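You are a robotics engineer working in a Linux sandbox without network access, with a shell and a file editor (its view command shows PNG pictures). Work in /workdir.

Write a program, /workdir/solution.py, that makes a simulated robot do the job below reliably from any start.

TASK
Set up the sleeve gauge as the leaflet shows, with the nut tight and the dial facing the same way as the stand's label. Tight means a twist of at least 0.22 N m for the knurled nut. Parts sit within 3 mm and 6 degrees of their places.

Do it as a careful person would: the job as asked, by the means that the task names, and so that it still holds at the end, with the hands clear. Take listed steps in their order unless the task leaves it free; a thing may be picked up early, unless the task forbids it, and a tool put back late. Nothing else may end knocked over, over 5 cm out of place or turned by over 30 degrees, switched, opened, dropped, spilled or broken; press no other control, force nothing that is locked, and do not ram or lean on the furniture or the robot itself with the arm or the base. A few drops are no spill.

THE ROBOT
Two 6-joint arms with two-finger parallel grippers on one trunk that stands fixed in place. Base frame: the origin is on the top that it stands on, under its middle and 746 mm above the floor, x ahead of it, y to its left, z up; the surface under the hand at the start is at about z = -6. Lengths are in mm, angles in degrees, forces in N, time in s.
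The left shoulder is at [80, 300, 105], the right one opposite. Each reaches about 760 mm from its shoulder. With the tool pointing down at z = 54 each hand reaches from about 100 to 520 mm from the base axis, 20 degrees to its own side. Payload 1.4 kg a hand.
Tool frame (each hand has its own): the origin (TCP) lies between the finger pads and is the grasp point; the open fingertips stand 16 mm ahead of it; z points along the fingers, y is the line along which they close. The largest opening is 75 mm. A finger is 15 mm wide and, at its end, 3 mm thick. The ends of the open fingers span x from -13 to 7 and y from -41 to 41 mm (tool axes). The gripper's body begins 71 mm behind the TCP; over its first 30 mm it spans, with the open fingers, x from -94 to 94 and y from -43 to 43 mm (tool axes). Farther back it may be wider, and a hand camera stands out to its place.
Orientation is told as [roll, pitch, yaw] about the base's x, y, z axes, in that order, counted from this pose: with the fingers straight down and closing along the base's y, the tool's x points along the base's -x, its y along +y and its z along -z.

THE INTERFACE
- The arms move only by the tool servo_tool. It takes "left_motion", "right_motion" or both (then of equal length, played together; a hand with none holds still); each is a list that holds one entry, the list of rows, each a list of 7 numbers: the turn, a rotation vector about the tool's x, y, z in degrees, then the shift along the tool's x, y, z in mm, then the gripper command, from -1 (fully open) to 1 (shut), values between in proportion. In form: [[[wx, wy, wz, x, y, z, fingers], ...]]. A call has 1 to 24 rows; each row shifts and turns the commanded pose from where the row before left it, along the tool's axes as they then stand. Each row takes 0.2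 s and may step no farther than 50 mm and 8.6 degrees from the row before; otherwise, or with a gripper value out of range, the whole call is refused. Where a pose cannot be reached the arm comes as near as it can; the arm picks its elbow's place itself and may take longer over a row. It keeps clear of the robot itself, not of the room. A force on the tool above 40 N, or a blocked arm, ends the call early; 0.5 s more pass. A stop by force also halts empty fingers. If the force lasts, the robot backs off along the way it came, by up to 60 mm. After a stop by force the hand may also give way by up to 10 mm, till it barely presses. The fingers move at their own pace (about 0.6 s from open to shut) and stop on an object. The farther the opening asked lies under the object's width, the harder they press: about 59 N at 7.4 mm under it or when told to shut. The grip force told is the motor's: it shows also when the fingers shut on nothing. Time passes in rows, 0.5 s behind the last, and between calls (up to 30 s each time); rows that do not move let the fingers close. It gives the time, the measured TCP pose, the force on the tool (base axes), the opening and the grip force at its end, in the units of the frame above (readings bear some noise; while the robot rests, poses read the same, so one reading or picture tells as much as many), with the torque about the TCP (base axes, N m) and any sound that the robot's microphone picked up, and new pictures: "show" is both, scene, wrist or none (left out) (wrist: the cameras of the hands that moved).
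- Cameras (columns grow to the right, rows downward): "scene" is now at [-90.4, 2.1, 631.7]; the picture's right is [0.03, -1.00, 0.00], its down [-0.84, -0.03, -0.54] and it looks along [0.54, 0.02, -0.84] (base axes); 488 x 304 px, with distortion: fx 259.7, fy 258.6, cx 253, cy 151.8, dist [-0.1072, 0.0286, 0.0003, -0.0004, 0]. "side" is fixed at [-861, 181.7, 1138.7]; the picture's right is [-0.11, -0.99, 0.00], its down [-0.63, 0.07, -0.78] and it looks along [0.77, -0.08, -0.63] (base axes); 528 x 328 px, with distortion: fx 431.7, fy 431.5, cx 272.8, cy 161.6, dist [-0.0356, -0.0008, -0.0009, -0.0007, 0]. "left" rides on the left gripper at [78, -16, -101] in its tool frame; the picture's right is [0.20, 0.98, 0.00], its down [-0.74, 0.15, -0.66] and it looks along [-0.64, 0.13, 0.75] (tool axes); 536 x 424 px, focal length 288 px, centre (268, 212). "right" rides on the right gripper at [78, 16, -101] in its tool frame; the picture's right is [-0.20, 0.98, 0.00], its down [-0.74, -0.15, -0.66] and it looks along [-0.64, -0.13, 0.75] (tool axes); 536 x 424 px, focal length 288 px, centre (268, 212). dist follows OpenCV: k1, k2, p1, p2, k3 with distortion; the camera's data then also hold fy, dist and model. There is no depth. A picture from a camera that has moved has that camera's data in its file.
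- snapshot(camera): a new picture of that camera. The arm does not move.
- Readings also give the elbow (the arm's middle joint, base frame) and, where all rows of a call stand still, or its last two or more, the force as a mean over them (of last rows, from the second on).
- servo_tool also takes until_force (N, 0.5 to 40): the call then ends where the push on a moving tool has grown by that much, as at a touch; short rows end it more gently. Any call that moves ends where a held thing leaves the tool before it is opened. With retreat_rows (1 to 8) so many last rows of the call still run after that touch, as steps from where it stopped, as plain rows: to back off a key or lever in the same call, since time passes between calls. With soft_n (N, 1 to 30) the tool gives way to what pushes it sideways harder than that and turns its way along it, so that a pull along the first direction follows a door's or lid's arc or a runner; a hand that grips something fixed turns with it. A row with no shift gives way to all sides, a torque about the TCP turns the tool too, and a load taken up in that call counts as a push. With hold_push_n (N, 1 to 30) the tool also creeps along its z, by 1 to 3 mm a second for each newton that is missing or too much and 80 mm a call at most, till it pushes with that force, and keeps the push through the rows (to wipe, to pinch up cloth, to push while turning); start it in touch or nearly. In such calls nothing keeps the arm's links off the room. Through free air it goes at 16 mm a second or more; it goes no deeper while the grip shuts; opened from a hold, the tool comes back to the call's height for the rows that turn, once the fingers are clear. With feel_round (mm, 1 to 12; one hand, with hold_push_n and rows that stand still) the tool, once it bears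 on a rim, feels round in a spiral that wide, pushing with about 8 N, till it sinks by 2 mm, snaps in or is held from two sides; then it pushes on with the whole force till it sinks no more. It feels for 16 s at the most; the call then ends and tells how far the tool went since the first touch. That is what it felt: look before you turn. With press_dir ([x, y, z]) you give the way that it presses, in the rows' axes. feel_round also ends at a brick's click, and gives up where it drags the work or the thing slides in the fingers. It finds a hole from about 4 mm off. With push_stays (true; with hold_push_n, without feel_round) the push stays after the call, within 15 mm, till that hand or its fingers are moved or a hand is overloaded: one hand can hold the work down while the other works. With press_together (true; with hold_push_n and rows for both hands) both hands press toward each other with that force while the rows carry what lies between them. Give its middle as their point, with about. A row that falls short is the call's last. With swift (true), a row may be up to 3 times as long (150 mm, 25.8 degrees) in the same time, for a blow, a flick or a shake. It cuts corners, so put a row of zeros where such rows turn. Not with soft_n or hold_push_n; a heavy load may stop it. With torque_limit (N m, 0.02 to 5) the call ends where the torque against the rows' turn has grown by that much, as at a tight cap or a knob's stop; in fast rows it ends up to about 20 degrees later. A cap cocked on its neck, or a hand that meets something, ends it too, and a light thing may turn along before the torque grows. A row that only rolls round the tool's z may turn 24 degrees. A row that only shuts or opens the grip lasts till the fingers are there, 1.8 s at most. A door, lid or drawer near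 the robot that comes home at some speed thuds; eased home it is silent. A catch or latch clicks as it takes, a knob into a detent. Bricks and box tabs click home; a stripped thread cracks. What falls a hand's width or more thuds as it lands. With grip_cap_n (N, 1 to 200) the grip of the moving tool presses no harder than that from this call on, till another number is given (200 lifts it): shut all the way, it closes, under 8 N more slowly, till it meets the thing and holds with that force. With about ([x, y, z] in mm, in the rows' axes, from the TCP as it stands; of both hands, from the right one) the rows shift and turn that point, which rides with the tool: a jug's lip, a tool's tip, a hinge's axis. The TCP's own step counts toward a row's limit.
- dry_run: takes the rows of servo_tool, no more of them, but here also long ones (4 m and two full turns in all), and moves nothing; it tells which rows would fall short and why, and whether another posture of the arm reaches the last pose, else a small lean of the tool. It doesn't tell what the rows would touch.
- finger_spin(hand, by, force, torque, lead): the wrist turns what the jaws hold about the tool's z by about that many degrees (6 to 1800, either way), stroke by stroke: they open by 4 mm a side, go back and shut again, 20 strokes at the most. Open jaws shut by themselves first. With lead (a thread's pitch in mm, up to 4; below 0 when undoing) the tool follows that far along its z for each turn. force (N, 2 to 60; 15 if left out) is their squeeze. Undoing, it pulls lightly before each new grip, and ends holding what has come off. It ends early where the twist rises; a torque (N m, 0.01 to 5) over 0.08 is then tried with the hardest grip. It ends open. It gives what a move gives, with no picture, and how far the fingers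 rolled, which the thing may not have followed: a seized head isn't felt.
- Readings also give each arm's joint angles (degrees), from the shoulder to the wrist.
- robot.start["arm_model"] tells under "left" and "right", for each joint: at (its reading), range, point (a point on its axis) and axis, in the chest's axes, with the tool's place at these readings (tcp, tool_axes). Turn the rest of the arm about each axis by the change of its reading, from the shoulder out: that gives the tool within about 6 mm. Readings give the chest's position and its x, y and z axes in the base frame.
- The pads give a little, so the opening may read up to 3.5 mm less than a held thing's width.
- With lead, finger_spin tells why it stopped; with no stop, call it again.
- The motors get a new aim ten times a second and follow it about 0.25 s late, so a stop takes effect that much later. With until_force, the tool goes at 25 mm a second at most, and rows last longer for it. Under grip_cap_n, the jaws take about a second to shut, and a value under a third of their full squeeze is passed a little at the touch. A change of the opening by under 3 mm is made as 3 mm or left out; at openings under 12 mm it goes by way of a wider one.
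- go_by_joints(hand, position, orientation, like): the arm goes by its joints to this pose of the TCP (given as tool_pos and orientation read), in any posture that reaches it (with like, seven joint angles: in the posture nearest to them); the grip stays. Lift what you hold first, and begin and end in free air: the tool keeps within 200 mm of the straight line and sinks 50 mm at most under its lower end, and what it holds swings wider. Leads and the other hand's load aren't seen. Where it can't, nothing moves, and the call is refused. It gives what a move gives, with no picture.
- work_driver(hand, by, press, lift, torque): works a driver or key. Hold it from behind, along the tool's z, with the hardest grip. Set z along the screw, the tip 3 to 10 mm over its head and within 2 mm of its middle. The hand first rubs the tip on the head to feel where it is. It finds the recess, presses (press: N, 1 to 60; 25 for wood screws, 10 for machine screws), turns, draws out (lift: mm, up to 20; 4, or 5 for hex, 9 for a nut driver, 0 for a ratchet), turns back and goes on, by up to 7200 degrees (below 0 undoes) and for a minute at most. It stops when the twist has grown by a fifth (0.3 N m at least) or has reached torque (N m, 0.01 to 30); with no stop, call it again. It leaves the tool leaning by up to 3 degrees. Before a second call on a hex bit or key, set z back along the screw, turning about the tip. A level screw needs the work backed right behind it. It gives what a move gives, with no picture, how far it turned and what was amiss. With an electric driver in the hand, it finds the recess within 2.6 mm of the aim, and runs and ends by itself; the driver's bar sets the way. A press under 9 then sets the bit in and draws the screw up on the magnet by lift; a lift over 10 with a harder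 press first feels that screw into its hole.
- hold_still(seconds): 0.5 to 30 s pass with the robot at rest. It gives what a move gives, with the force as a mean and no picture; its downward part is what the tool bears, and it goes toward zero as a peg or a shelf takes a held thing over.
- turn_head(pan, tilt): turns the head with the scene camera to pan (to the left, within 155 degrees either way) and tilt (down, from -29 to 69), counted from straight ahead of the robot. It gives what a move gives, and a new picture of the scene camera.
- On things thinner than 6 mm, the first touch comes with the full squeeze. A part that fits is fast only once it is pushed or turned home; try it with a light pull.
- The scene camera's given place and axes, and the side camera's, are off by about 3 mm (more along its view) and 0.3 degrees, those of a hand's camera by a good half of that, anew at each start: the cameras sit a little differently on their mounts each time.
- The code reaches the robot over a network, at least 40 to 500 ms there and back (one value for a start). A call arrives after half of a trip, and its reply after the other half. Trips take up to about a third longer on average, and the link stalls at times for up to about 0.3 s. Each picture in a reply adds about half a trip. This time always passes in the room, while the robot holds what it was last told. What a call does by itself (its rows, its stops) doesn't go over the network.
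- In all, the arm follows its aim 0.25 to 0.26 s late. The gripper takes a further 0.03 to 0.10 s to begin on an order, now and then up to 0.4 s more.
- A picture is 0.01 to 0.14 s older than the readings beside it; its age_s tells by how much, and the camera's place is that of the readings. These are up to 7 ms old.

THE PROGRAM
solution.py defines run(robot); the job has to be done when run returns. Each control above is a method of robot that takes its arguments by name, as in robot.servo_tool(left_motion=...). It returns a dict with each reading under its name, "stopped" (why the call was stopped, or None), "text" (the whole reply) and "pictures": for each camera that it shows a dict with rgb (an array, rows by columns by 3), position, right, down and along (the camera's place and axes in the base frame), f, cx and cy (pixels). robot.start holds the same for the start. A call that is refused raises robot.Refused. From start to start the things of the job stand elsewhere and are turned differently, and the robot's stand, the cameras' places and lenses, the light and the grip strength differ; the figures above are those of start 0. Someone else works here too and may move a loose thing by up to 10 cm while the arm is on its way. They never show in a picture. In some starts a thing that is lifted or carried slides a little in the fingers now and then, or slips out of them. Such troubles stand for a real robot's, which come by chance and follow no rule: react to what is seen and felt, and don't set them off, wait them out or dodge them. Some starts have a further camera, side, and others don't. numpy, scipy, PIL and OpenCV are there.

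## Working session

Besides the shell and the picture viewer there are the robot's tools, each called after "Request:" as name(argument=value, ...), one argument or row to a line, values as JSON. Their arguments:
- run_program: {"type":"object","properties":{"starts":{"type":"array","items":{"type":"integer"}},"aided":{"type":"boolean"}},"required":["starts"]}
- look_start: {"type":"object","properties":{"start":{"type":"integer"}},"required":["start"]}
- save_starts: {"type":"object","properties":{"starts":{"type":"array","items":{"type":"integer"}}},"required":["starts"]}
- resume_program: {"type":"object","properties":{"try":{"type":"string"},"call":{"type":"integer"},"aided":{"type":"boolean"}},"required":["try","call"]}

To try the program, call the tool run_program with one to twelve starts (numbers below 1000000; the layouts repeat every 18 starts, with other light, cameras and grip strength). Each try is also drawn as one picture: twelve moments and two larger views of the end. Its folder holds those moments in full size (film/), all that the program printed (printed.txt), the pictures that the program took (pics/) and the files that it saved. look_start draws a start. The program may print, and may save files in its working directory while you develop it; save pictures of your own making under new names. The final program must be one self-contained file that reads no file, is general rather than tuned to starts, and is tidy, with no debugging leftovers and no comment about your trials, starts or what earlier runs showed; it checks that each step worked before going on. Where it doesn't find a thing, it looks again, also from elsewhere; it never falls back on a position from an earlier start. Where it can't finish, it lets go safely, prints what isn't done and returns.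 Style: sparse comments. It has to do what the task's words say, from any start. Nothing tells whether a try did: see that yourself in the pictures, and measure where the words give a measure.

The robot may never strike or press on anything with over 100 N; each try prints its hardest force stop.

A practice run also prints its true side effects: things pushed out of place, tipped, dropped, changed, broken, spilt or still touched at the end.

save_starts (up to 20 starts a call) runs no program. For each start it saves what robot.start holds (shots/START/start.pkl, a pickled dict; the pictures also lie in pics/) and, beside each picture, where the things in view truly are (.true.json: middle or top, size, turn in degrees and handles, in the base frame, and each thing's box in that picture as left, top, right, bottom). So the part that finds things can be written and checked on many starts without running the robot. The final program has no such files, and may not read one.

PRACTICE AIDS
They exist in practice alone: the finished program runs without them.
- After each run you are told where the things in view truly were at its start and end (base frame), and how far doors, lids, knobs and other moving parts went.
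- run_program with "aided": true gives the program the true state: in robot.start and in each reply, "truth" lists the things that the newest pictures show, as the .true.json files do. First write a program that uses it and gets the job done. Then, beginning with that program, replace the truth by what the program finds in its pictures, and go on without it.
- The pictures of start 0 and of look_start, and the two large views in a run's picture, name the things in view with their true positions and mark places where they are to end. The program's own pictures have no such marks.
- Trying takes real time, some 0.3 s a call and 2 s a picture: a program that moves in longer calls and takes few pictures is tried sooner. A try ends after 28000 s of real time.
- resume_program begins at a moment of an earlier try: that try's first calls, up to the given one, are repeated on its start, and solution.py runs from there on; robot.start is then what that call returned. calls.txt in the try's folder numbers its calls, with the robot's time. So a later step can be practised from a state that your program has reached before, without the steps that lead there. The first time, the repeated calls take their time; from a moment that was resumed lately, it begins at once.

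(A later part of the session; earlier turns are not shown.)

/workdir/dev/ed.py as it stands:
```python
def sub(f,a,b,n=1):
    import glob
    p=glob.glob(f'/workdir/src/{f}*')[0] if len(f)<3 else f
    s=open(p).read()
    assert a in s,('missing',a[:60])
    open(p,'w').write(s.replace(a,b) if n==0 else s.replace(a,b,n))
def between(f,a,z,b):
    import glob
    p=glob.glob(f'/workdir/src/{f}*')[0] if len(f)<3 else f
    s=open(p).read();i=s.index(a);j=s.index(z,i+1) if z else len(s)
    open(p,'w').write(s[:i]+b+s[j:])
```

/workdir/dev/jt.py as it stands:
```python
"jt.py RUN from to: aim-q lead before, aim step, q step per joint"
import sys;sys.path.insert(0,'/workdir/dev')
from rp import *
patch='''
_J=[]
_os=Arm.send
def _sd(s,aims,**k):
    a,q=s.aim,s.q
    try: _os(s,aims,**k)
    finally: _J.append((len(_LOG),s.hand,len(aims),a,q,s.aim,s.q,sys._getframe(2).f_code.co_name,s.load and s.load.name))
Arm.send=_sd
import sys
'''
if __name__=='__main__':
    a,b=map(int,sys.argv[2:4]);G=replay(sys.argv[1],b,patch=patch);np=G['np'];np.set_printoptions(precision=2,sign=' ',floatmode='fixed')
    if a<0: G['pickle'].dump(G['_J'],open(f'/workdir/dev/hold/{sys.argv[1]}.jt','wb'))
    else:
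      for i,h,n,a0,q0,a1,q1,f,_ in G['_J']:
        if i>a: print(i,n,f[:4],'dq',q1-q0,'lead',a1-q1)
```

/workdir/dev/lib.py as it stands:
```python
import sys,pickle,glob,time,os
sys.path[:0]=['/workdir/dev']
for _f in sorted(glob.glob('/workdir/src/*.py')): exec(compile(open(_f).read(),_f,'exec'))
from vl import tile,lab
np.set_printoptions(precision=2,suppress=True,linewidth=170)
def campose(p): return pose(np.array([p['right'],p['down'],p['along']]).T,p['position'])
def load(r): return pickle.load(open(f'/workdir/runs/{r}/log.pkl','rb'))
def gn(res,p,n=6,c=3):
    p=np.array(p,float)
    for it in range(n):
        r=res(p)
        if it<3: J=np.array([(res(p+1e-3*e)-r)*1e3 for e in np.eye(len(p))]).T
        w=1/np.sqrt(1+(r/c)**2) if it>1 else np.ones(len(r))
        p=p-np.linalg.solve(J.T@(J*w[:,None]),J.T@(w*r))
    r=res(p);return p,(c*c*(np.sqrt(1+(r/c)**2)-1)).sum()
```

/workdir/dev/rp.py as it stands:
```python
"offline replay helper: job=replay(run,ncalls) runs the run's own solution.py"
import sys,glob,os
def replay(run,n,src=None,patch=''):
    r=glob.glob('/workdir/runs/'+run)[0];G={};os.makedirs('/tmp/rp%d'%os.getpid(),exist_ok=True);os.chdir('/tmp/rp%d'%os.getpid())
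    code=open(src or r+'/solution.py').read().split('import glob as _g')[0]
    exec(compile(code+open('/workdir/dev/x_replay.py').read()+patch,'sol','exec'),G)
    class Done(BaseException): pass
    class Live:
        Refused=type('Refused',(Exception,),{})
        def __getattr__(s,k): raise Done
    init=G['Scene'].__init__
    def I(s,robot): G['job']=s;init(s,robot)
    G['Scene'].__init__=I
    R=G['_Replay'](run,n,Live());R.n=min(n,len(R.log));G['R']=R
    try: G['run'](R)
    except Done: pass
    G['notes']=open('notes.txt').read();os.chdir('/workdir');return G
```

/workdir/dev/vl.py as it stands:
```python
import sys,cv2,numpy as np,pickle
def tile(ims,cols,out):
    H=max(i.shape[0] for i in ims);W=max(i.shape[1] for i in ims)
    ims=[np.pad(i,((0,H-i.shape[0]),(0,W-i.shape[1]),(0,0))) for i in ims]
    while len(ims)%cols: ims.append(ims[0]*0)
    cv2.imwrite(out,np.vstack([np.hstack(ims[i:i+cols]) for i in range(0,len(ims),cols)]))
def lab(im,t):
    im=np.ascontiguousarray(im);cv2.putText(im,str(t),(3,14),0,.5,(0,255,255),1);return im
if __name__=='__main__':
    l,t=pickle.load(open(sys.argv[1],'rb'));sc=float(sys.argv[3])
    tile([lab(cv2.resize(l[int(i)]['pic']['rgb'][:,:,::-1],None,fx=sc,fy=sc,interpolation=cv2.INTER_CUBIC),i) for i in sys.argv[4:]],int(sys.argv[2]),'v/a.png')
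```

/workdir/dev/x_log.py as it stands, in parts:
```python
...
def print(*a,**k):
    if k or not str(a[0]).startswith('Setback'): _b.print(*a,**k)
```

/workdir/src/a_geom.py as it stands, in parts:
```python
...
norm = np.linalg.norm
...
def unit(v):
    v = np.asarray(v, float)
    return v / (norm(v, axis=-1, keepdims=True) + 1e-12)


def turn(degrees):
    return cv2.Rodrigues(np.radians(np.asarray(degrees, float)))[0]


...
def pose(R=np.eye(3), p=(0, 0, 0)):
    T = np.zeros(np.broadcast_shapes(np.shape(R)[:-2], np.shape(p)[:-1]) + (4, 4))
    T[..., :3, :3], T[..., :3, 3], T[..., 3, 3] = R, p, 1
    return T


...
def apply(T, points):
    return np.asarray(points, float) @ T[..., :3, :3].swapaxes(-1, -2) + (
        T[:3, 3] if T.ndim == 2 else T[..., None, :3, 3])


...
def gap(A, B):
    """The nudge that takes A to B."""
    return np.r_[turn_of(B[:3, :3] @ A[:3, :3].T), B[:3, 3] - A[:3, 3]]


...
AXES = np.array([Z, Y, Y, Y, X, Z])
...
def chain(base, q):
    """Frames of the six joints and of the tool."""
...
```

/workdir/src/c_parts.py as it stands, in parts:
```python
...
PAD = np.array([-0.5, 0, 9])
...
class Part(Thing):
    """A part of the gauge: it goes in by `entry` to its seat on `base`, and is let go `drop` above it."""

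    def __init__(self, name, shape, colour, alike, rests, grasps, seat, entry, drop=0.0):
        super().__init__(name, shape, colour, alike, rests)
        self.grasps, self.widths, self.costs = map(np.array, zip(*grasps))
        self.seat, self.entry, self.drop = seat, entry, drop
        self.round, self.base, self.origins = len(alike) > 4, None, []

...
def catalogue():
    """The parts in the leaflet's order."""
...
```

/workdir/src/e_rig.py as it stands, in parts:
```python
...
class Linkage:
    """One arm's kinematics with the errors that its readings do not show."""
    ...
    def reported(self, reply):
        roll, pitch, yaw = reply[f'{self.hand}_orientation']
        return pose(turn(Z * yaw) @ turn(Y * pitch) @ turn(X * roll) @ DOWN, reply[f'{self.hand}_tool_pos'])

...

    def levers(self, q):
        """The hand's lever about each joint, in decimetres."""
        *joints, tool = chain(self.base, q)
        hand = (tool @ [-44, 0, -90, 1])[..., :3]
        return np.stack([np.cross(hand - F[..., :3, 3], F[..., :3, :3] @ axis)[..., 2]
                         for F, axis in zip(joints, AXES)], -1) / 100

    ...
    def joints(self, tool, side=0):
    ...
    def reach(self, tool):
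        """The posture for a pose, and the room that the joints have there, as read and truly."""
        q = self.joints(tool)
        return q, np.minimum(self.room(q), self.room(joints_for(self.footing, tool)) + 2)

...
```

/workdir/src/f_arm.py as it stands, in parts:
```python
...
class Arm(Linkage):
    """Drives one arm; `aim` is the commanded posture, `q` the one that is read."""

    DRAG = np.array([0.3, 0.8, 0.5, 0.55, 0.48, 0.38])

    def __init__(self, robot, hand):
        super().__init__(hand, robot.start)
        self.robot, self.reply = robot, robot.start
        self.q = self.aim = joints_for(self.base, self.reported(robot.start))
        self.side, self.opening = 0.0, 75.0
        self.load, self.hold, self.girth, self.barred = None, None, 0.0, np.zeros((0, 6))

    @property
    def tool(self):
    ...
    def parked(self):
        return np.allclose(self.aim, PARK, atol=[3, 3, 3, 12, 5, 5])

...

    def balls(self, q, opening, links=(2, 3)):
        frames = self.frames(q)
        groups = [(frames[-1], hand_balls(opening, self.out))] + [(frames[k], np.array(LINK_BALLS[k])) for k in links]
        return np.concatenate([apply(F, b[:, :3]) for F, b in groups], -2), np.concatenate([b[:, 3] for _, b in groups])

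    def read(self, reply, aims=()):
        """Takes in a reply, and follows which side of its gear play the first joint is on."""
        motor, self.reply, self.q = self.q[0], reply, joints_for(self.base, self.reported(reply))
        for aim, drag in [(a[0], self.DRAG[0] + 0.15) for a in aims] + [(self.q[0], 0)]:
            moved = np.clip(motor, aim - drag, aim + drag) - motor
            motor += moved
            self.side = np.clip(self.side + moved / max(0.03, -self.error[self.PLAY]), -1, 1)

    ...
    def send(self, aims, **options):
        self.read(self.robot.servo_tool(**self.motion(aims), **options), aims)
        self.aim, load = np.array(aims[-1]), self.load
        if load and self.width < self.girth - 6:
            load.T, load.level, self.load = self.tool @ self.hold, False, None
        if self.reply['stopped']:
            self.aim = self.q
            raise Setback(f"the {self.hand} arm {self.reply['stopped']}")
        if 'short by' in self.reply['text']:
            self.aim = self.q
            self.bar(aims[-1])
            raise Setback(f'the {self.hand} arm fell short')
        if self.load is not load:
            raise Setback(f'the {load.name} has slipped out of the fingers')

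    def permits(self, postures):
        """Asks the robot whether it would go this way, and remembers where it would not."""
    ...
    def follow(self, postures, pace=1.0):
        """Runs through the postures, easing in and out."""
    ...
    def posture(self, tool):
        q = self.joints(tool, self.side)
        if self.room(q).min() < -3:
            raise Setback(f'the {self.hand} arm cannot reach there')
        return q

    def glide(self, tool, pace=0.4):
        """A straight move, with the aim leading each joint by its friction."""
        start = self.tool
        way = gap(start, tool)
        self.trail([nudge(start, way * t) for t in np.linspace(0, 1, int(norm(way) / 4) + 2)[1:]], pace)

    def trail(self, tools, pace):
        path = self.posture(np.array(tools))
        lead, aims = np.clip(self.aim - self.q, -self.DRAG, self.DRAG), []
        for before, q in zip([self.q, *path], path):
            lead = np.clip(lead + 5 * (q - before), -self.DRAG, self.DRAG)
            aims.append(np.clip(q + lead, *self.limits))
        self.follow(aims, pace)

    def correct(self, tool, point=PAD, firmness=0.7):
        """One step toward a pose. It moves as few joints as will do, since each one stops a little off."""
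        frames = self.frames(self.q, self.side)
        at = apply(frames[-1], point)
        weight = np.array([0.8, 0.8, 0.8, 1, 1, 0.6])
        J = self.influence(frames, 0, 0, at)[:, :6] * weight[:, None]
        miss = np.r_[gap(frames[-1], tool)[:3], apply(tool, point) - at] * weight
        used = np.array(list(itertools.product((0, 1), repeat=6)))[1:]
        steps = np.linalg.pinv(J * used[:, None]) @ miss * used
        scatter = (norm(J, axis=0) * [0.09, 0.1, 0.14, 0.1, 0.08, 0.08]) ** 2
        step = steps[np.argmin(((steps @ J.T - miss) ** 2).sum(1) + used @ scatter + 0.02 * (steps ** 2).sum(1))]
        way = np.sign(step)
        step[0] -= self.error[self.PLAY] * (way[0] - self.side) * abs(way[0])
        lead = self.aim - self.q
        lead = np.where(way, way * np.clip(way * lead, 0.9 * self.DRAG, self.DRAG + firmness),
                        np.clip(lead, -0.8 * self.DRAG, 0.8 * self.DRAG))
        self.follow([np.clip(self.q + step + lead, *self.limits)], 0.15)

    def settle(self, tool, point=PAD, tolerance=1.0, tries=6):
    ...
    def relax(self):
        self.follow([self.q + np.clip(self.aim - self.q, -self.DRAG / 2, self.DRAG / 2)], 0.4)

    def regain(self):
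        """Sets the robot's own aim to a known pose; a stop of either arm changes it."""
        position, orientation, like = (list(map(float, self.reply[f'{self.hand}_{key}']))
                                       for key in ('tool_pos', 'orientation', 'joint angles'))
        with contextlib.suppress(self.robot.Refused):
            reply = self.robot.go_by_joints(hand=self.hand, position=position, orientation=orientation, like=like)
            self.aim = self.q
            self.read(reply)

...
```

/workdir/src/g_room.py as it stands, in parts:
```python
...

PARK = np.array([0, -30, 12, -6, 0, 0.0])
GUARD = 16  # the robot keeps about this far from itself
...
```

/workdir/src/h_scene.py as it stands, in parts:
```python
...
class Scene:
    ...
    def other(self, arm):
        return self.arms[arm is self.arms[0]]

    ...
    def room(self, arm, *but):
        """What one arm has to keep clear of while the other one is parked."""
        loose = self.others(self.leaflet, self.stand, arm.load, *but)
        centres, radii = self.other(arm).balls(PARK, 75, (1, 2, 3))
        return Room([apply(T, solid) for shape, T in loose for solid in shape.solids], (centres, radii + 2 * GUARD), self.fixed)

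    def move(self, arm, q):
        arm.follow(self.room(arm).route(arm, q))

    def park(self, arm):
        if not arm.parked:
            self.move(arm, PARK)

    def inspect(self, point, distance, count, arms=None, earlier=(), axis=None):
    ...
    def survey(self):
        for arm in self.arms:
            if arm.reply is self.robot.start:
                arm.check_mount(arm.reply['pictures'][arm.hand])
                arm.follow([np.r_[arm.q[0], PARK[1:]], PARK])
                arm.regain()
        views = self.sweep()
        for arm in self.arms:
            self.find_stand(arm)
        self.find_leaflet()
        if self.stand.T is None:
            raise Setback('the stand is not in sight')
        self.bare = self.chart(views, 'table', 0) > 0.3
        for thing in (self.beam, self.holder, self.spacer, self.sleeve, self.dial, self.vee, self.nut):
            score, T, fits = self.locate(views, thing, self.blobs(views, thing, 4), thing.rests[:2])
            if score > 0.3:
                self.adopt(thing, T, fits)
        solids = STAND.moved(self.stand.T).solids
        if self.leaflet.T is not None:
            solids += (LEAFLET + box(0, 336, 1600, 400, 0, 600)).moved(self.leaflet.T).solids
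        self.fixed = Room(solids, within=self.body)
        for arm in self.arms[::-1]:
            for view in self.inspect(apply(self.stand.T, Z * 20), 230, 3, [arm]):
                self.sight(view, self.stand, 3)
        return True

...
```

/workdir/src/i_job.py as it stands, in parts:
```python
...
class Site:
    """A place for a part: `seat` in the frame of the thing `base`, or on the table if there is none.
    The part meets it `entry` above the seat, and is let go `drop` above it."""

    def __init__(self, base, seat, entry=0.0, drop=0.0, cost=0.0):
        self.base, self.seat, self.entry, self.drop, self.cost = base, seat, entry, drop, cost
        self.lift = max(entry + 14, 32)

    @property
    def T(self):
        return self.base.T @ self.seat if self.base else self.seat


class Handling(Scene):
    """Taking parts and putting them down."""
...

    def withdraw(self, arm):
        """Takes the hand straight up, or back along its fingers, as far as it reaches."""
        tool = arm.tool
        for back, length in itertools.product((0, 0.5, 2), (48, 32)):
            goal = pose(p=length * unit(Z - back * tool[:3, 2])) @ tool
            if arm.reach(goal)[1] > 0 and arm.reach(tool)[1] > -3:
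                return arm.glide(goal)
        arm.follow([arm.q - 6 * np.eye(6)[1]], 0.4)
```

```bash
cd /workdir && export OMP_NUM_THREADS=1; ls runs | grep -E "^02[56]_" | xargs -P2 -I{} python dev/jt.py {} -1 2000 >/dev/null; cat > dev/jt2.py <<'EOF'
exec(open('dev/lib.py').read())
D={}
for f in sorted(glob.glob('dev/hold/*.jt')):
    for i,h,n,a0,q0,a1,q1,fn,load in pickle.load(open(f,'rb')):
        if fn!='correct': continue
        *J,tool=chain(np.eye(4),q1);p=apply(tool,PAD)
        lev=np.array([np.cross(p-F[:3,3],F[:3,:3]@a)[2] for F,a in zip(J,AXES)])/100
        for j in range(6):
            if abs(q1-q0)[j]>.3: D.setdefault((load,j),[]).append((np.sign(q1-q0)[j],lev[j],(a1-q1)[j],int(f.split('start')[1][:-3])))
for load in [None]+[p.name for p in catalogue()]:
    o=[]
    for j in range(1,5):
        d=np.array(D[load,j]);A=d[:,:2];w=np.ones(len(d))
        for _ in range(9): c=np.linalg.lstsq(A*w[:,None],d[:,2]*w,rcond=None)[0];r=d[:,2]-A@c;w=1/np.sqrt(1+(r/.15)**2)
        o.append(f'j{j+1} n{len(d)} drag {c[0]:.2f} k {c[1]:.2f} mad {np.median(abs(r)):.2f}')
    print(load,' | '.join(o))
for s in np.unique(np.array(D[None,1])[:,3]):
    o=[]
    for j in range(6):
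        d=np.array(sum((D[k,j] for k in (None,'washer','nut')),[]));d=d[d[:,3]==s];a,b=[np.median(d[d[:,0]==k,2]) for k in (1,-1)];o.append(f'{(a+b)/2:+.2f}±{(a-b)/2:.2f}')
    print(int(s),*o)
EOF
python dev/jt2.py 2>/dev/null
```

```text
None j2 n286 drag 0.63 k -0.03 mad 0.22 | j3 n133 drag 0.25 k -0.26 mad 0.63 | j4 n316 drag 0.34 k 0.13 mad 0.28 | j5 n189 drag 0.38 k 0.20 mad 0.11
vee block j2 n37 drag 0.99 k -0.32 mad 0.22 | j3 n42 drag 0.64 k -0.55 mad 0.23 | j4 n65 drag 0.43 k -2.08 mad 0.21 | j5 n28 drag 0.37 k -2.37 mad 0.21
sleeve j2 n54 drag 0.89 k -0.13 mad 0.16 | j3 n21 drag 2.47 k -1.08 mad 0.29 | j4 n53 drag 0.40 k -0.52 mad 0.14 | j5 n23 drag 0.49 k -1.02 mad 0.08
spacer j2 n189 drag 0.89 k -0.20 mad 0.17 | j3 n159 drag 0.58 k -0.29 mad 0.40 | j4 n196 drag 0.29 k -1.13 mad 0.25 | j5 n31 drag 0.32 k -1.55 mad 0.08
gauge arm j2 n110 drag 0.82 k -0.13 mad 0.17 | j3 n74 drag -0.30 k 0.14 mad 0.45 | j4 n108 drag 0.41 k -0.68 mad 0.30 | j5 n27 drag 0.33 k -0.70 mad 0.16
washer j2 n88 drag 0.87 k -0.05 mad 0.15 | j3 n52 drag -0.03 k 0.11 mad 0.43 | j4 n74 drag 0.35 k -0.14 mad 0.30 | j5 n30 drag 0.37 k 0.13 mad 0.11
nut j2 n76 drag 0.79 k -0.11 mad 0.17 | j3 n56 drag 0.80 k -0.35 mad 0.46 | j4 n102 drag 0.42 k 0.99 mad 0.29 | j5 n29 drag 0.53 k -0.63 mad 0.18
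dial j2 n164 drag 0.77 k -0.11 mad 0.22 | j3 n74 drag 0.59 k -0.26 mad 0.46 | j4 n155 drag 0.18 k -0.59 mad 0.46 | j5 n79 drag 0.35 k -0.55 mad 0.44
18 -0.03±0.37 -0.43±0.86 +0.72±0.10 -0.14±0.31 -0.03±0.48 +0.06±0.33
19 +0.10±0.34 +0.11±0.60 -1.42±0.72 +0.71±1.00 +0.05±0.38 -0.01±0.21
20 +0.27±0.51 -0.15±0.71 -0.82±0.83 +0.17±0.35 -0.01±0.33 +0.12±0.30
21 -0.43±0.23 +0.08±0.77 -1.28±0.49 +0.71±0.56 +0.03±0.49 +0.18±0.27
22 -0.19±0.18 -0.23±0.75 -0.80±1.06 +0.28±0.63 +0.13±0.44 +0.24±0.36
24 +nan±nan -0.29±0.77 -0.74±0.92 -0.02±0.38 +0.14±0.31 +0.11±0.28
25 +0.26±0.36 +0.03±0.76 -1.03±0.62 +0.17±0.36 -0.03±0.41 -0.37±0.46
28 +0.01±0.29 -0.06±0.85 -0.17±-0.18 +0.01±0.39 +0.06±0.30 +0.10±0.37
29 +nan±nan -0.13±0.77 -0.04±-0.12 -0.03±0.32 -0.07±0.45 -0.12±0.29
31 +nan±nan +0.03±0.60 -0.86±0.95 -0.21±0.40 +0.19±0.45 +0.32±0.40
32 -0.21±0.27 -0.43±0.75 +1.07±0.32 -0.49±0.56 +0.15±0.44 +0.05±0.21
33 -0.05±0.15 -0.23±0.69 +0.17±-0.09 +0.05±0.44 -0.05±0.44 +0.03±0.23
```

```bash
cd /workdir && cat > dev/jt3.py <<'EOF'
exec(open('dev/lib.py').read())
M={None:0,'vee block':.43,'spacer':.26,'sleeve':.17,'gauge arm':.14,'washer':.03,'nut':.1,'dial':.12};C=np.array([.7,.7,.7,5.6,5.6,5.6])
def data(f):
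    D={}
    for i,h,n,a0,q0,a1,q1,fn,load in pickle.load(open(f,'rb')):
        if fn not in('correct','move','trail'): continue
        *J,tool=chain(np.eye(4),q1);lv=lambda p:np.array([np.cross(apply(tool,p)-F[:3,3],F[:3,:3]@a)[2] for F,a in zip(J,AXES)])/100
        D.setdefault(h,[]).append((i,fn,q1-q0,a1-q1+M[load]*C*lv(PAD),lv(np.array([-44,0,-90.])),load,q1,n))
    return D
if __name__=='__main__':
  for f in sorted(glob.glob('dev/hold/*.jt'))[:6]:
    for h,d in data(f).items():
        d=[x for x in d if x[1]=='correct'];o=[]
        for j in range(6):
            e=np.array([(np.sign(x[2][j]),1,x[3][j]) for x in d if abs(x[2][j])>.25]);w=np.ones(len(e))
            if len(e)<3: o.append('-');continue
            for _ in range(9): c=np.linalg.lstsq(e[:,:2]*w[:,None],e[:,2]*w,rcond=None)[0];r=e[:,2]-e[:,:2]@c;w=1/np.sqrt(1+(r/.15)**2)
            o.append(f'{c[1]:+.2f}±{c[0]:.2f}({np.median(abs(r)):.2f})')
        print(f[-5:-3],h[0],*o)
EOF
OMP_NUM_THREADS=1 python dev/jt3.py
```

```text
18 l -0.08±0.31(0.04) -0.29±0.85(0.14) +0.49±-0.26(0.33) -0.10±0.27(0.18) +0.02±0.51(0.14) +0.08±0.32(0.09)
18 r +0.24±0.20(0.14) -0.18±0.76(0.14) +0.40±0.07(0.63) -0.47±0.20(0.22) -0.05±0.38(0.13) +0.03±0.30(0.14)
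19 l +0.25±0.28(0.19) +0.12±0.81(0.22) -1.04±0.95(0.51) +0.15±0.38(0.24) +0.06±0.38(0.09) -0.01±0.20(0.12)
19 r +0.03±0.29(0.01) -0.10±0.88(0.14) +0.36±0.08(0.19) -0.38±0.07(0.11) -0.04±0.29(0.01) -0.00±0.25(0.05)
20 l +0.37±0.42(0.29) -0.24±0.67(0.24) -0.63±0.84(0.39) +0.14±0.28(0.23) +0.01±0.32(0.08) +0.05±0.26(0.15)
20 r - -0.07±0.87(0.07) +0.26±0.26(0.15) -0.37±0.37(0.32) +0.03±0.31(0.26) +0.24±0.35(0.09)
21 l +0.07±0.29(0.05) -0.35±1.16(0.13) +0.54±-0.13(0.20) -0.03±0.45(0.10) -0.01±0.39(0.06) -0.17±0.38(0.04)
21 r -0.61±0.08(0.08) +0.03±0.80(0.20) -1.15±0.53(0.32) +0.60±0.65(0.30) +0.02±0.52(0.12) +0.17±0.35(0.26)
22 l - -0.13±0.88(0.16) +0.24±0.24(0.35) -0.18±0.35(0.23) +0.20±0.55(0.13) +0.02±0.26(0.11)
22 r -0.28±0.11(0.21) -0.12±0.78(0.13) -0.57±1.20(0.31) +0.18±0.58(0.34) +0.08±0.35(0.16) +0.17±0.34(0.15)
24 l +0.06±0.27(0.03) -0.09±0.82(0.20) -0.57±0.62(0.36) +0.27±0.34(0.33) -0.24±0.18(0.39) +0.50±-0.00(0.30)
24 r +0.18±0.18(0.10) -0.24±0.76(0.14) +0.12±0.12(0.19) -0.01±0.25(0.19) +0.09±0.39(0.04) +0.06±0.23(0.10)
```

```bash
cd /workdir && cat > /tmp/t.py <<'EOF'
__name__='x';exec(open('dev/jt3.py').read())
for f,h in (('025_start19','left'),('025_start21','right')):
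    d=data(f'dev/hold/{f}.jt')[h];print(f);seg=[];last=-99
    for x in d:
        if x[1]=='move' or not seg or x[0]-seg[-1][0][0]>60: seg.append([])
        seg[-1].append(x)
    for s in seg:
        c=[[x[3][j]-np.sign(x[2][j])*Arm.DRAG[j] for x in s if abs(x[2][j])>.25 and x[1]=='correct'] for j in range(6)]
        if len(c[2])>1: print('  ',s[0][0],s[-1][0],str(s[0][5])[:4],s[-1][6].round(),np.array([np.median(v) if v else np.nan for v in c]))
EOF
OMP_NUM_THREADS=1 python /tmp/t.py
```

```text
025_start19
   133 152 vee  [-41.   2.  19. -24.   5.  43.] [ 0.06 -0.06 -0.53 -0.03 -0.08  0.09]
   183 204 slee [-38.   6.  10. -15.  -0.  41.] [  nan  0.08 -0.43  0.07 -0.06  0.01]
   234 268 spac [-53.  12.   2. -24.  -5. -33.] [  nan  0.04 -0.12  0.43 -0.07 -0.15]
   354 380 gaug [-55.  19. -12. -10.  -2. -32.] [  nan  0.26 -0.83  0.35 -0.06 -0.15]
   463 496 nut [-52.  14. -13.  -3. -13. -78.] [ 0.29  0.13 -0.99  0.42  0.04  0.03]
   500 560 None [-53.  11.   3. -24.  -6. -35.] [ 0.35  0.19 -0.01  0.12  0.07 -0.  ]
   561 621 None [-51.  12.   1. -14.  12.  82.] [ 0.83  0.64 -1.24  0.26 -0.06 -0.21]
   623 683 None [-52.  12.   2. -15.  13.  83.] [  nan  0.67 -1.48  0.41  0.02 -0.41]
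   684 695 None [-51.  10.  -6.  -9.  11.  64.] [ 0.25  0.93 -1.24  0.5   0.15 -0.03]
   721 733 None [-36.  47. -37. -14.   4.  29.] [  nan  1.9  -2.61  1.24  0.14 -0.18]
   735 747 dial [  7.  17.   9. -31.  -0. -12.] [-0.42  0.69 -1.21  0.44  0.18  0.39]
   822 845 dial [-83. -10.  37. -23.  56. -91.] [ 0.19 -0.19 -0.07  0.08  0.2  -0.11]
025_start21
   191 220 spac [ 51.  15.  -1. -27.   2.   8.] [  nan -0.04 -0.49  0.56  0.18  0.03]
   256 265 gaug [-27.  12.  17. -31.   5. -93.] [  nan -0.26 -0.36  0.16  0.18 -0.11]
   292 310 gaug [ 52.  20. -14. -13.   3.  26.] [  nan -0.05 -0.89  0.41 -0.16 -0.34]
   346 368 wash [ 53.  20. -17. -11.   4.  35.] [-0.07 -0.02 -1.12  0.44  0.05 -0.06]
   402 435 nut [ 50.  16. -15.  -5. -13. -86.] [ 0.07  0.29 -1.22  0.69 -0.06 -0.08]
   439 499 None [ 52.  15.  -3. -16.  12.  89.] [-0.12  0.32 -1.31  0.83 -0.    0.18]
   500 559 None [ 52.  15.  -3. -16.  13.  89.] [-0.33  0.1  -1.2   0.7  -0.04  0.34]
   561 621 None [ 50.  16.  -3. -21. -11. -60.] [-0.67 -0.05 -1.22  0.74  0.1   0.38]
   622 657 None [ 53.  15. -12.  -9.  12.  84.] [-0.64  0.22 -1.17  0.78  0.11  0.62]
   683 695 None [ 35.  59. -52. -13.  42.  87.] [-0.59  0.56 -2.01  2.32 -0.05  1.12]
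   697 722 dial [ 80.  28.  -9. -17. -49.  87.] [-0.59 -0.09  1.2  -0.58 -0.1   0.99]
```

```bash
cd /workdir && sed -n '520,521p' runs/025_start21/calls.txt | cut -c1-400; ls runs/025_start21; python - <<'EOF'
import pickle
L,_,_=pickle.load(open('/workdir/runs/025_start21/log.pkl','rb'))
print(L[520][2]['text'][:500]);print([c[2]['text'][:400] for c in L if c[0]=='dry_run'][3])
EOF
```

```text
520 867.7 s servo_tool
521 868.7 s servo_tool
calls.txt
film
film.png
log.pkl
notes.txt
pics
printed.txt
solution.py
clock: 868.7
left_tool_pos: [223.2, 296.4, 229.8]
left_orientation: [-0.5, -24.6, 0.7]
left_force: [0.1, 0.7, 0.2]
left_moment: [-0.01, -0.01, -0.03]
left_gripper_width: 74.9
left_gripper_force: 0.0
left_joint angles: [1.0, -29.8, 0.0, 101.9, 83.3, 90.2, 1.5]
left_elbow: [-51.0, 302.0, 334.0]
right_tool_pos: [285.4, -23.8, 121.6]
right_orientation: [-3.8, -11.9, 141.6]
right_force: [0.3, 0.1, 1.1]
right_moment: [0.02, 0.04, 0.03]
right_gripper_width: 52.0
right_gripper_force: 0.0
right_joint ang
every row is in reach
```

```bash
cd /workdir && cat > /tmp/t.py <<'EOF'
exec(open('dev/lib.py').read())
def se3(w,v):
    th=np.radians(norm(w));K=np.cross(np.eye(3),unit(w))
    V=np.eye(3) if th<1e-9 else np.eye(3)+(1-np.cos(th))/th*K+(th-np.sin(th))/th*K@K
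    return pose(turn(w),V@v)
H={'exact':lambda r:pose(turn(r[:3]),r[3:]),'r.1':lambda r:pose(turn(r[:3].round(1)),r[3:].round(1)),'r.01':lambda r:pose(turn(r[:3].round(2)),r[3:].round(2)),
 'se3':lambda r:se3(r[:3],r[3:]),'after':lambda r:pose(turn(r[:3]))@pose(p=r[3:]),'euler':lambda r:pose(Rotation.from_euler('xyz',r[:3],degrees=True).as_matrix(),r[3:])}
for run,h,at in (('025_start21','right',(200,430,650,690)),('025_start19','left',(200,480,690,730))):
  L,st,_=load(run);A=Linkage(h,st)
  for n,f in H.items():
    T=A.reported(st);o=[];E=[]
    for i,(name,k,r) in enumerate(L[:at[-1]+1]):
        if name=='go_by_joints' and k['hand']==h: T=A.reported({h+'_orientation':k['orientation'],h+'_tool_pos':k['position']})
        if name=='servo_tool' and h+'_motion' in k:
            for row in k[h+'_motion'][0]: T=T@f(np.array(row[:6]))
            E.append(gap(A.reported(r),T))
        if i in at: o.append(np.mean(E[-12:],0).round(1))
    print(n,*o[1::1][:2])
EOF
OMP_NUM_THREADS=1 python /tmp/t.py
```

```text
exact [-0.8  0.5 -0.9  1.6 -0.5 -2. ] [ 0.   0.1 -0.7  2.2 -2.9  1.9]
r.1 [-2.2  1.2 -1.9 -0.3 -2.6 -3.3] [-1.7  3.9 -4.4 -1.8 -1.1 -0.6]
r.01 [-0.6  0.5 -0.8  1.4 -0.6 -1.9] [ 0.1 -0.  -0.7  2.2 -3.   2. ]
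se3 [  -0.8    0.5   -0.9 -127.3  -28.1    8.1] [   0.     0.1   -0.7 -129.7  -30.9   13.3]
after [  -0.8    0.5   -0.9 -255.9  -55.9   18.3] [   0.     0.1   -0.7 -261.4  -58.9   24.9]
euler [ 0.6  0.7 -2.2  4.3  2.6  8.2] [-17.   16.1  -1.2   2.8  -1.4  10.8]
exact [-0.6 -0.  -0.1  1.  -0.7  1.8] [ 0.1  0.1 -0.6  3.1 -1.1  0.1]
r.1 [-0.8 -0.3 -1.5 -1.1 -0.4  0.2] [-2.2 -0.8 -3.9 -0.2  0.7 -1.8]
r.01 [-0.7 -0.1 -0.2  1.1 -0.9  1.9] [-0.1  0.  -0.7  3.3 -1.2  0. ]
se3 [ -0.6  -0.   -0.1 -37.6  -6.1  25.4] [  0.1   0.1  -0.6 -42.4  -6.7  24.8]
after [ -0.6  -0.   -0.1 -76.6 -11.6  49.1] [  0.1   0.1  -0.6 -88.2 -12.5  49.6]
euler [-8.  -3.4  2.6  2.7 -0.7  9. ] [12.8 12.7  1.1  4.3 -0.7  7. ]
```

```bash
cd /workdir && cat > /tmp/t.py <<'EOF'
__name__='x';exec(open('dev/jt3.py').read())
D=[d for f in sorted(glob.glob('dev/hold/*.jt')) for d in data(f).values()]
for gc,gt,gm,decay in ((0,0,0,1),(.3,0,0,1),(.5,0,0,1),(.7,0,0,1),(.5,0,0,.5),(.5,.3,0,1),(.5,.3,.3,1),(.5,.3,0,.7),(.35,.35,0,.7)):
    R=[[] for j in range(6)]
    for d in D:
        b=np.zeros(6)
        for i,fn,dq,lead,lv,load,q,n in d:
            m=abs(dq)>.25;e=lead-np.sign(dq)*Arm.DRAG-b
            if fn=='correct':
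                for j in np.flatnonzero(m): R[j].append(e[j])
            if fn=='move': b*=decay
            b+=m*np.clip(e,-.8,.8)*dict(correct=gc,trail=gt,move=gm)[fn]
    print(gc,gt,gm,decay,np.array([np.mean(np.minimum(np.abs(r),1)) for r in R]))
EOF
OMP_NUM_THREADS=1 python /tmp/t.py
```

```text
0 0 0 1 [0.29 0.28 0.59 0.41 0.23 0.25]
0.3 0 0 1 [0.19 0.24 0.42 0.34 0.23 0.19]
0.5 0 0 1 [0.2  0.25 0.42 0.34 0.24 0.2 ]
0.7 0 0 1 [0.2  0.26 0.44 0.35 0.26 0.22]
0.5 0 0 0.5 [0.2  0.24 0.44 0.34 0.23 0.21]
0.5 0.3 0 1 [0.19 0.24 0.42 0.33 0.24 0.22]
0.5 0.3 0.3 1 [0.18 0.24 0.41 0.33 0.23 0.21]
0.5 0.3 0 0.7 [0.19 0.24 0.43 0.33 0.23 0.21]
0.35 0.35 0 0.7 [0.19 0.23 0.43 0.33 0.23 0.21]
```

```bash
cd /workdir && cat > /tmp/e.py <<'EOF'
import sys;sys.path.insert(0,'dev')
from ed import *
sub('e','''    def levers(self, q):
        """The hand's lever about each joint, in decimetres."""''','''    def levers(self, q, point=(-44, 0, -90)):
        """The lever of a weight on the hand about each joint, in decimetres."""''')
sub('e',"hand = (tool @ [-44, 0, -90, 1])[..., :3]","hand = (tool @ [*point, 1])[..., :3]")
sub('f',"0.48, 0.38])\n","0.48, 0.38])\n    GIVE = np.array([0.7, 0.7, 0.7, 5.4, 5.4, 5.4])  # degrees for each kg and dm\n")
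sub('f',"self.side, self.opening = 0.0, 75.0","self.side, self.opening, self.drift = 0.0, 75.0, np.zeros(6)\n        self.berth = PARK * [self.out, 1, 1, 1, 1, 1]")
sub('f',"np.allclose(self.aim, PARK,","np.allclose(self.aim, self.berth,")
sub('f','''    def balls(self''','''    @property
    def trim(self):
        """How far the aim has to lie from the posture when no friction holds the joints."""
        return self.drift - (self.load.mass * self.GIVE * self.levers(self.q, PAD) if self.load else 0)

    def balls(self''')
sub('f','''        path = self.posture(np.array(tools))
        lead, aims = np.clip(self.aim - self.q, -self.DRAG, self.DRAG), []''','''        path, trim = self.posture(np.array(tools)), self.trim
        lead, aims = np.clip(self.aim - self.q - trim, -self.DRAG, self.DRAG), []''')
sub('f',"np.clip(q + lead, *self.limits)","np.clip(q + trim + lead, *self.limits)")
sub('f',"        lead = self.aim - self.q\n","        before, trim = self.q, self.trim\n        lead = self.aim - before - trim\n")
sub('f',"        self.follow([np.clip(self.q + step + lead, *self.limits)], 0.15)\n","""        self.follow([np.clip(before + step + trim + lead, *self.limits)], 0.15)
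        moved = np.sign(self.q - before) * (abs(self.q - before) > 0.25)
        surplus = abs(moved) * np.clip(self.aim - self.q - trim - moved * self.DRAG, -0.8, 0.8)
        self.drift = np.clip(self.drift + 0.3 * surplus, -1.2, 1.2)
""")
sub('f',"        self.follow([self.q + np.clip(self.aim - self.q, -self.DRAG / 2, self.DRAG / 2)], 0.4)","        rest = self.q + self.drift / 2\n        self.follow([np.clip(self.aim, rest - self.DRAG / 2, rest + self.DRAG / 2)], 0.4)")
sub('f',"            self.aim = self.q\n            self.read(reply)","            self.aim, self.drift = self.q, np.zeros(6)\n            self.read(reply)")
sub('g',"PARK = np.array([0, -30","PARK = np.array([30, -30")
sub('h',"self.other(arm).balls(PARK, 75","self.other(arm).balls(self.other(arm).berth, 75")
sub('h',"            self.move(arm, PARK)\n","            self.move(arm, arm.berth)\n            arm.regain()\n")
sub('h',"PARK[1:]], PARK])","PARK[1:]], arm.berth])")
between('i',"    def withdraw(self",None,'''    def withdraw(self, arm):
        """Takes the hand straight up, or back along its fingers, as far as it may go."""
        tool = arm.tool
        for back, length in itertools.product((0, 0.5, 2), (48, 32, 20)):
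            goal = pose(p=length * unit(Z - back * tool[:3, 2])) @ tool
            q, room = arm.reach(goal)
            if room > 0 and arm.reach(tool)[1] > -3:
                if arm.permits([np.clip(q + arm.trim + arm.DRAG * np.sign(q - arm.q), *arm.limits)]):
                    return arm.glide(goal)
        if arm.permits([q := arm.q - 6 * np.eye(6)[1]]):
            arm.follow([q], 0.4)
''')
sub('c',"def __init__(self, name, shape, colour, alike, rests, grasps, seat, entry, drop=0.0):","def __init__(self, name, mass, shape, colour, alike, rests, grasps, seat, entry, drop=0.0):")
sub('c',"self.seat, self.entry, self.drop = seat, entry, drop\n        self.round","self.mass, self.seat, self.entry, self.drop = mass, seat, entry, drop\n        self.round")
for n,m in {'vee block':.43,'spacer':.26,'sleeve':.17,'gauge arm':.14,'washer':.03,'nut':.1,'dial':.12}.items(): sub('c',f"Part('{n}', ",f"Part('{n}', {m}, ")
EOF
python /tmp/e.py; grep -n "PARK" src/*.py | cut -c1-140
```

```text
src/f_arm.py:16:        self.berth = PARK * [self.out, 1, 1, 1, 1, 1]
src/g_room.py:5:PARK = np.array([30, -30, 12, -6, 0, 0.0])
src/g_room.py:63:        tucked = [np.r_[q[0], PARK[1:4], 0, q[5]] for q in (start, (start + goal) / 2, goal)]
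src/h_scene.py:254:                arm.follow([np.r_[arm.q[0], PARK[1:]], arm.berth])
```

```bash
cd /workdir && dev/b && python -c "import solution"; rm -f notes.txt
```

```text
(no output)
```

Request:
run_program(
  starts=[29,25,47,48,49,52],
  aided=true,
)

```text
start 29: the program ran to its end; ended at 1343 s after 803 calls; force stops 0; side effects: none; picture: runs/027_start29/film.png
truly, at the start (base frame, mm): vee block middle [465.0, 389.0, 7.0], turned 173.0 degrees; test sleeve middle [565.0, 328.0, 21.0], turned -179.0 degrees; brass spacer middle [636.0, 161.0, 20.0], turned -14.0 degrees; gauge arm middle [233.0, 115.0, -2.0], turned 145.0 degrees; thick washer middle [230.0, -54.0, 17.0], turned -150.0 degrees; dial gauge middle [571.0, 63.0, 1.0], turned -53.0 degrees; knurled nut middle [462.0, 19.0, 1.0], turned 137.0 degrees; dial holder middle [264.0, -34.0, 7.0], turned -150.0 degrees; leaflet middle [669.0, -91.0, 125.0], turned -149.0 degrees; sleeve rest middle [565.0, 328.0, 3.0], turned -179.0 degrees
truly, at the end (base frame, mm): vee block middle [511.0, 200.0, 29.0], turned 31.0 degrees; test sleeve middle [511.0, 201.0, 47.0], turned 31.0 degrees; brass spacer middle [447.0, 161.0, 42.0], turned 24.0 degrees; gauge arm middle [458.0, 167.0, 75.0], turned -149.0 degrees; thick washer middle [447.0, 161.0, 84.0], turned -152.0 degrees; dial gauge middle [511.0, 199.0, 104.0], turned -149.0 degrees; knurled nut middle [447.0, 161.0, 96.0], turned 173.0 degrees; sleeve rest middle [564.0, 328.0, 3.0], turned -179.0 degrees; dial holder middle [265.0, -34.0, 7.0], turned -149.0 degrees
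The gauge is set up.

start 25: the program ran to its end; ended at 1143 s after 752 calls; force stops 0; side effects: none; picture: runs/027_start25/film.png
truly, at the start (base frame, mm): vee block middle [328.0, 175.0, 14.0], turned 143.0 degrees; test sleeve middle [154.0, 231.0, 28.0], turned -22.0 degrees; brass spacer middle [535.0, -51.0, 27.0], turned 35.0 degrees; gauge arm middle [405.0, -298.0, 5.0], turned 108.0 degrees; thick washer middle [512.0, -298.0, 24.0], turned -70.0 degrees; dial gauge middle [285.0, -370.0, 8.0], turned -36.0 degrees; knurled nut middle [531.0, -149.0, 8.0], turned 107.0 degrees; dial holder middle [498.0, -260.0, 14.0], turned -70.0 degrees; sleeve rest middle [154.0, 231.0, 10.0], turned -22.0 degrees; leaflet middle [644.0, 97.0, 132.0], turned -63.0 degrees
truly, at the end (base frame, mm): vee block middle [281.0, -8.0, 36.0], turned 120.0 degrees; test sleeve middle [282.0, -7.0, 54.0], turned 120.0 degrees; brass spacer middle [320.0, -72.0, 49.0], turned 93.0 degrees; gauge arm middle [314.0, -62.0, 82.0], turned -60.0 degrees; dial gauge middle [282.0, -8.0, 111.0], turned -61.0 degrees; knurled nut middle [320.0, -72.0, 103.0], turned 166.0 degrees; sleeve rest middle [154.0, 231.0, 10.0], turned -22.0 degrees; dial holder middle [500.0, -259.0, 14.0], turned -68.0 degrees
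The gauge is set up.

start 47: the program ran to its end; ended at 1282 s after 803 calls; force stops 0; side effects: none; picture: runs/027_start47/film.png
truly, at the start (base frame, mm): vee block middle [465.0, 389.0, 5.0], turned 173.0 degrees; test sleeve middle [565.0, 328.0, 19.0], turned -179.0 degrees; brass spacer middle [636.0, 161.0, 18.0], turned -14.0 degrees; gauge arm middle [233.0, 115.0, -4.0], turned 145.0 degrees; thick washer middle [230.0, -54.0, 15.0], turned -150.0 degrees; dial gauge middle [571.0, 63.0, -1.0], turned -53.0 degrees; knurled nut middle [462.0, 19.0, -1.0], turned 137.0 degrees; dial holder middle [264.0, -34.0, 5.0], turned -150.0 degrees; leaflet middle [669.0, -91.0, 123.0], turned -149.0 degrees; sleeve rest middle [565.0, 328.0, 1.0], turned -179.0 degrees
truly, at the end (base frame, mm): vee block middle [511.0, 200.0, 27.0], turned 30.0 degrees; test sleeve middle [511.0, 200.0, 45.0], turned 30.0 degrees; brass spacer middle [447.0, 161.0, 40.0], turned 26.0 degrees; gauge arm middle [458.0, 167.0, 73.0], turned -149.0 degrees; thick washer middle [447.0, 161.0, 82.0], turned -136.0 degrees; dial gauge middle [511.0, 200.0, 102.0], turned -149.0 degrees; knurled nut middle [447.0, 161.0, 94.0], turned 179.0 degrees; sleeve rest middle [564.0, 329.0, 1.0], turned -179.0 degrees; dial holder middle [265.0, -34.0, 5.0], turned -150.0 degrees
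The gauge is set up.

start 48: the program ran to its end; ended at 1228 s after 870 calls; force stops 0; side effects: none; picture: runs/027_start48/film.png
truly, at the start (base frame, mm): vee block middle [148.0, 257.0, 11.0], turned -2.0 degrees; test sleeve middle [401.0, 244.0, 25.0], turned -102.0 degrees; brass spacer middle [236.0, 201.0, 23.0], turned -52.0 degrees; gauge arm middle [206.0, -151.0, 2.0], turned 16.0 degrees; thick washer middle [471.0, -240.0, 21.0], turned -65.0 degrees; dial gauge middle [598.0, -253.0, 5.0], turned -99.0 degrees; knurled nut middle [505.0, -57.0, 5.0], turned -161.0 degrees; sleeve rest middle [401.0, 244.0, 7.0], turned -102.0 degrees; dial holder middle [454.0, -204.0, 11.0], turned -65.0 degrees; leaflet middle [702.0, 53.0, 128.0], turned -85.0 degrees
truly, at the end (base frame, mm): vee block middle [319.0, 106.0, 33.0], turned 99.0 degrees; test sleeve middle [319.0, 106.0, 50.0], turned -81.0 degrees; brass spacer middle [332.0, 32.0, 45.0], turned -121.0 degrees; gauge arm middle [329.0, 44.0, 79.0], turned -81.0 degrees; thick washer middle [331.0, 32.0, 88.0], turned 58.0 degrees; dial gauge middle [319.0, 106.0, 108.0], turned -81.0 degrees; knurled nut middle [331.0, 32.0, 100.0], turned -118.0 degrees; sleeve rest middle [401.0, 244.0, 7.0], turned -102.0 degrees; dial holder middle [454.0, -204.0, 11.0], turned -65.0 degrees
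The gauge is set up.

start 49: the program ran to its end; ended at 1373 s after 912 calls; force stops 0; side effects: none; picture: runs/027_start49/film.png
truly, at the start (base frame, mm): vee block middle [290.0, 181.0, 9.0], turned -156.0 degrees; test sleeve middle [246.0, 312.0, 23.0], turned -109.0 degrees; brass spacer middle [371.0, 36.0, 22.0], turned 19.0 degrees; gauge arm middle [34.0, -144.0, 0.0], turned -149.0 degrees; thick washer middle [402.0, -257.0, 19.0], turned -52.0 degrees; dial gauge middle [181.0, -50.0, 17.0], turned 64.0 degrees; knurled nut middle [421.0, -19.0, 3.0], turned -22.0 degrees; dial holder middle [377.0, -225.0, 9.0], turned -52.0 degrees; sleeve rest middle [246.0, 312.0, 5.0], turned -109.0 degrees; leaflet middle [610.0, 7.0, 127.0], turned -97.0 degrees
truly, at the end (base frame, mm): vee block middle [262.0, 39.0, 31.0], turned -82.0 degrees; test sleeve middle [262.0, 39.0, 49.0], turned -82.0 degrees; brass spacer middle [272.0, -34.0, 44.0], turned 67.0 degrees; gauge arm middle [270.0, -22.0, 77.0], turned -82.0 degrees; thick washer middle [272.0, -35.0, 86.0], turned 51.0 degrees; dial gauge middle [261.0, 40.0, 107.0], turned -82.0 degrees; knurled nut middle [272.0, -35.0, 98.0], turned 29.0 degrees; sleeve rest middle [246.0, 311.0, 5.0], turned -109.0 degrees; dial holder middle [377.0, -226.0, 9.0], turned -52.0 degrees
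The gauge is set up.

start 52: the program ran to its end; ended at 1402 s after 936 calls; force stops 0; side effects: none; picture: runs/027_start52/film.png
truly, at the start (base frame, mm): vee block middle [352.0, 193.0, 8.0], turned 161.0 degrees; test sleeve middle [532.0, 256.0, 22.0], turned -72.0 degrees; brass spacer middle [267.0, 165.0, 20.0], turned 102.0 degrees; gauge arm middle [295.0, -221.0, -1.0], turned -87.0 degrees; thick washer middle [424.0, -229.0, 18.0], turned -103.0 degrees; dial gauge middle [494.0, 95.0, 2.0], turned -121.0 degrees; knurled nut middle [189.0, 4.0, 2.0], turned 99.0 degrees; dial holder middle [433.0, -190.0, 8.0], turned -103.0 degrees; sleeve rest middle [532.0, 256.0, 4.0], turned -72.0 degrees; leaflet middle [647.0, -156.0, 125.0], turned -106.0 degrees
truly, at the end (base frame, mm): vee block middle [328.0, 56.0, 30.0], turned -104.0 degrees; test sleeve middle [329.0, 56.0, 47.0], turned -104.0 degrees; brass spacer middle [309.0, -16.0, 42.0], turned 89.0 degrees; gauge arm middle [312.0, -3.0, 76.0], turned -105.0 degrees; thick washer middle [309.0, -15.0, 85.0], turned -128.0 degrees; dial gauge middle [329.0, 57.0, 105.0], turned -106.0 degrees; knurled nut middle [309.0, -16.0, 97.0], turned 132.0 degrees; dial holder middle [433.0, -190.0, 8.0], turned -103.0 degrees; sleeve rest middle [532.0, 256.0, 4.0], turned -72.0 degrees
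The gauge is set up.
```

```bash
cd /workdir && dev/s 027
```

```text
25  |vee:L |sle:L |spa:R |gau:R |was:Rb |nut:R(155,t12.0) |dia:R [752/84] cpu63
29  |vee:L |sle:L |spa:L |gau:L |was:L |nut:L(155,t30.0) |dia:LsL [803/86] cpu70
47  |vee:L |sle:L |spa:L |gau:L |was:L |nut:L(155,t24.0) |dia:LsL [803/87] cpu72
48  |vee:Ls!27!L |sle:L |spa:L |gau:L |was:R |nut:R(155,t18.0) |dia:RsR [870/94] cpu80
49  |vee:L |sle:L |spa:R |gau:R |was:R |nut:R(180,t6.0) |dia:aRsL [912/122] cpu114
52  |vee:L!24!aLsL |sle:LaL |spa:R |gau:R |was:R |nut:R(180,t6.0) |dia:LsR [936/113] cpu126
25 [466/71] pull 140 0.7;29 [443/68] pull 100 2.7;47 [449/69] pull 100 2.6;48 [126/27] vee block cannot be taken where it lies;48 [506/76] pull 95 1.2;49 [496/83] pull 145 1.3;52 [99/24] left slip;52 [601/94] pull 150 1.4;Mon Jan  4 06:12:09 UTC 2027
```

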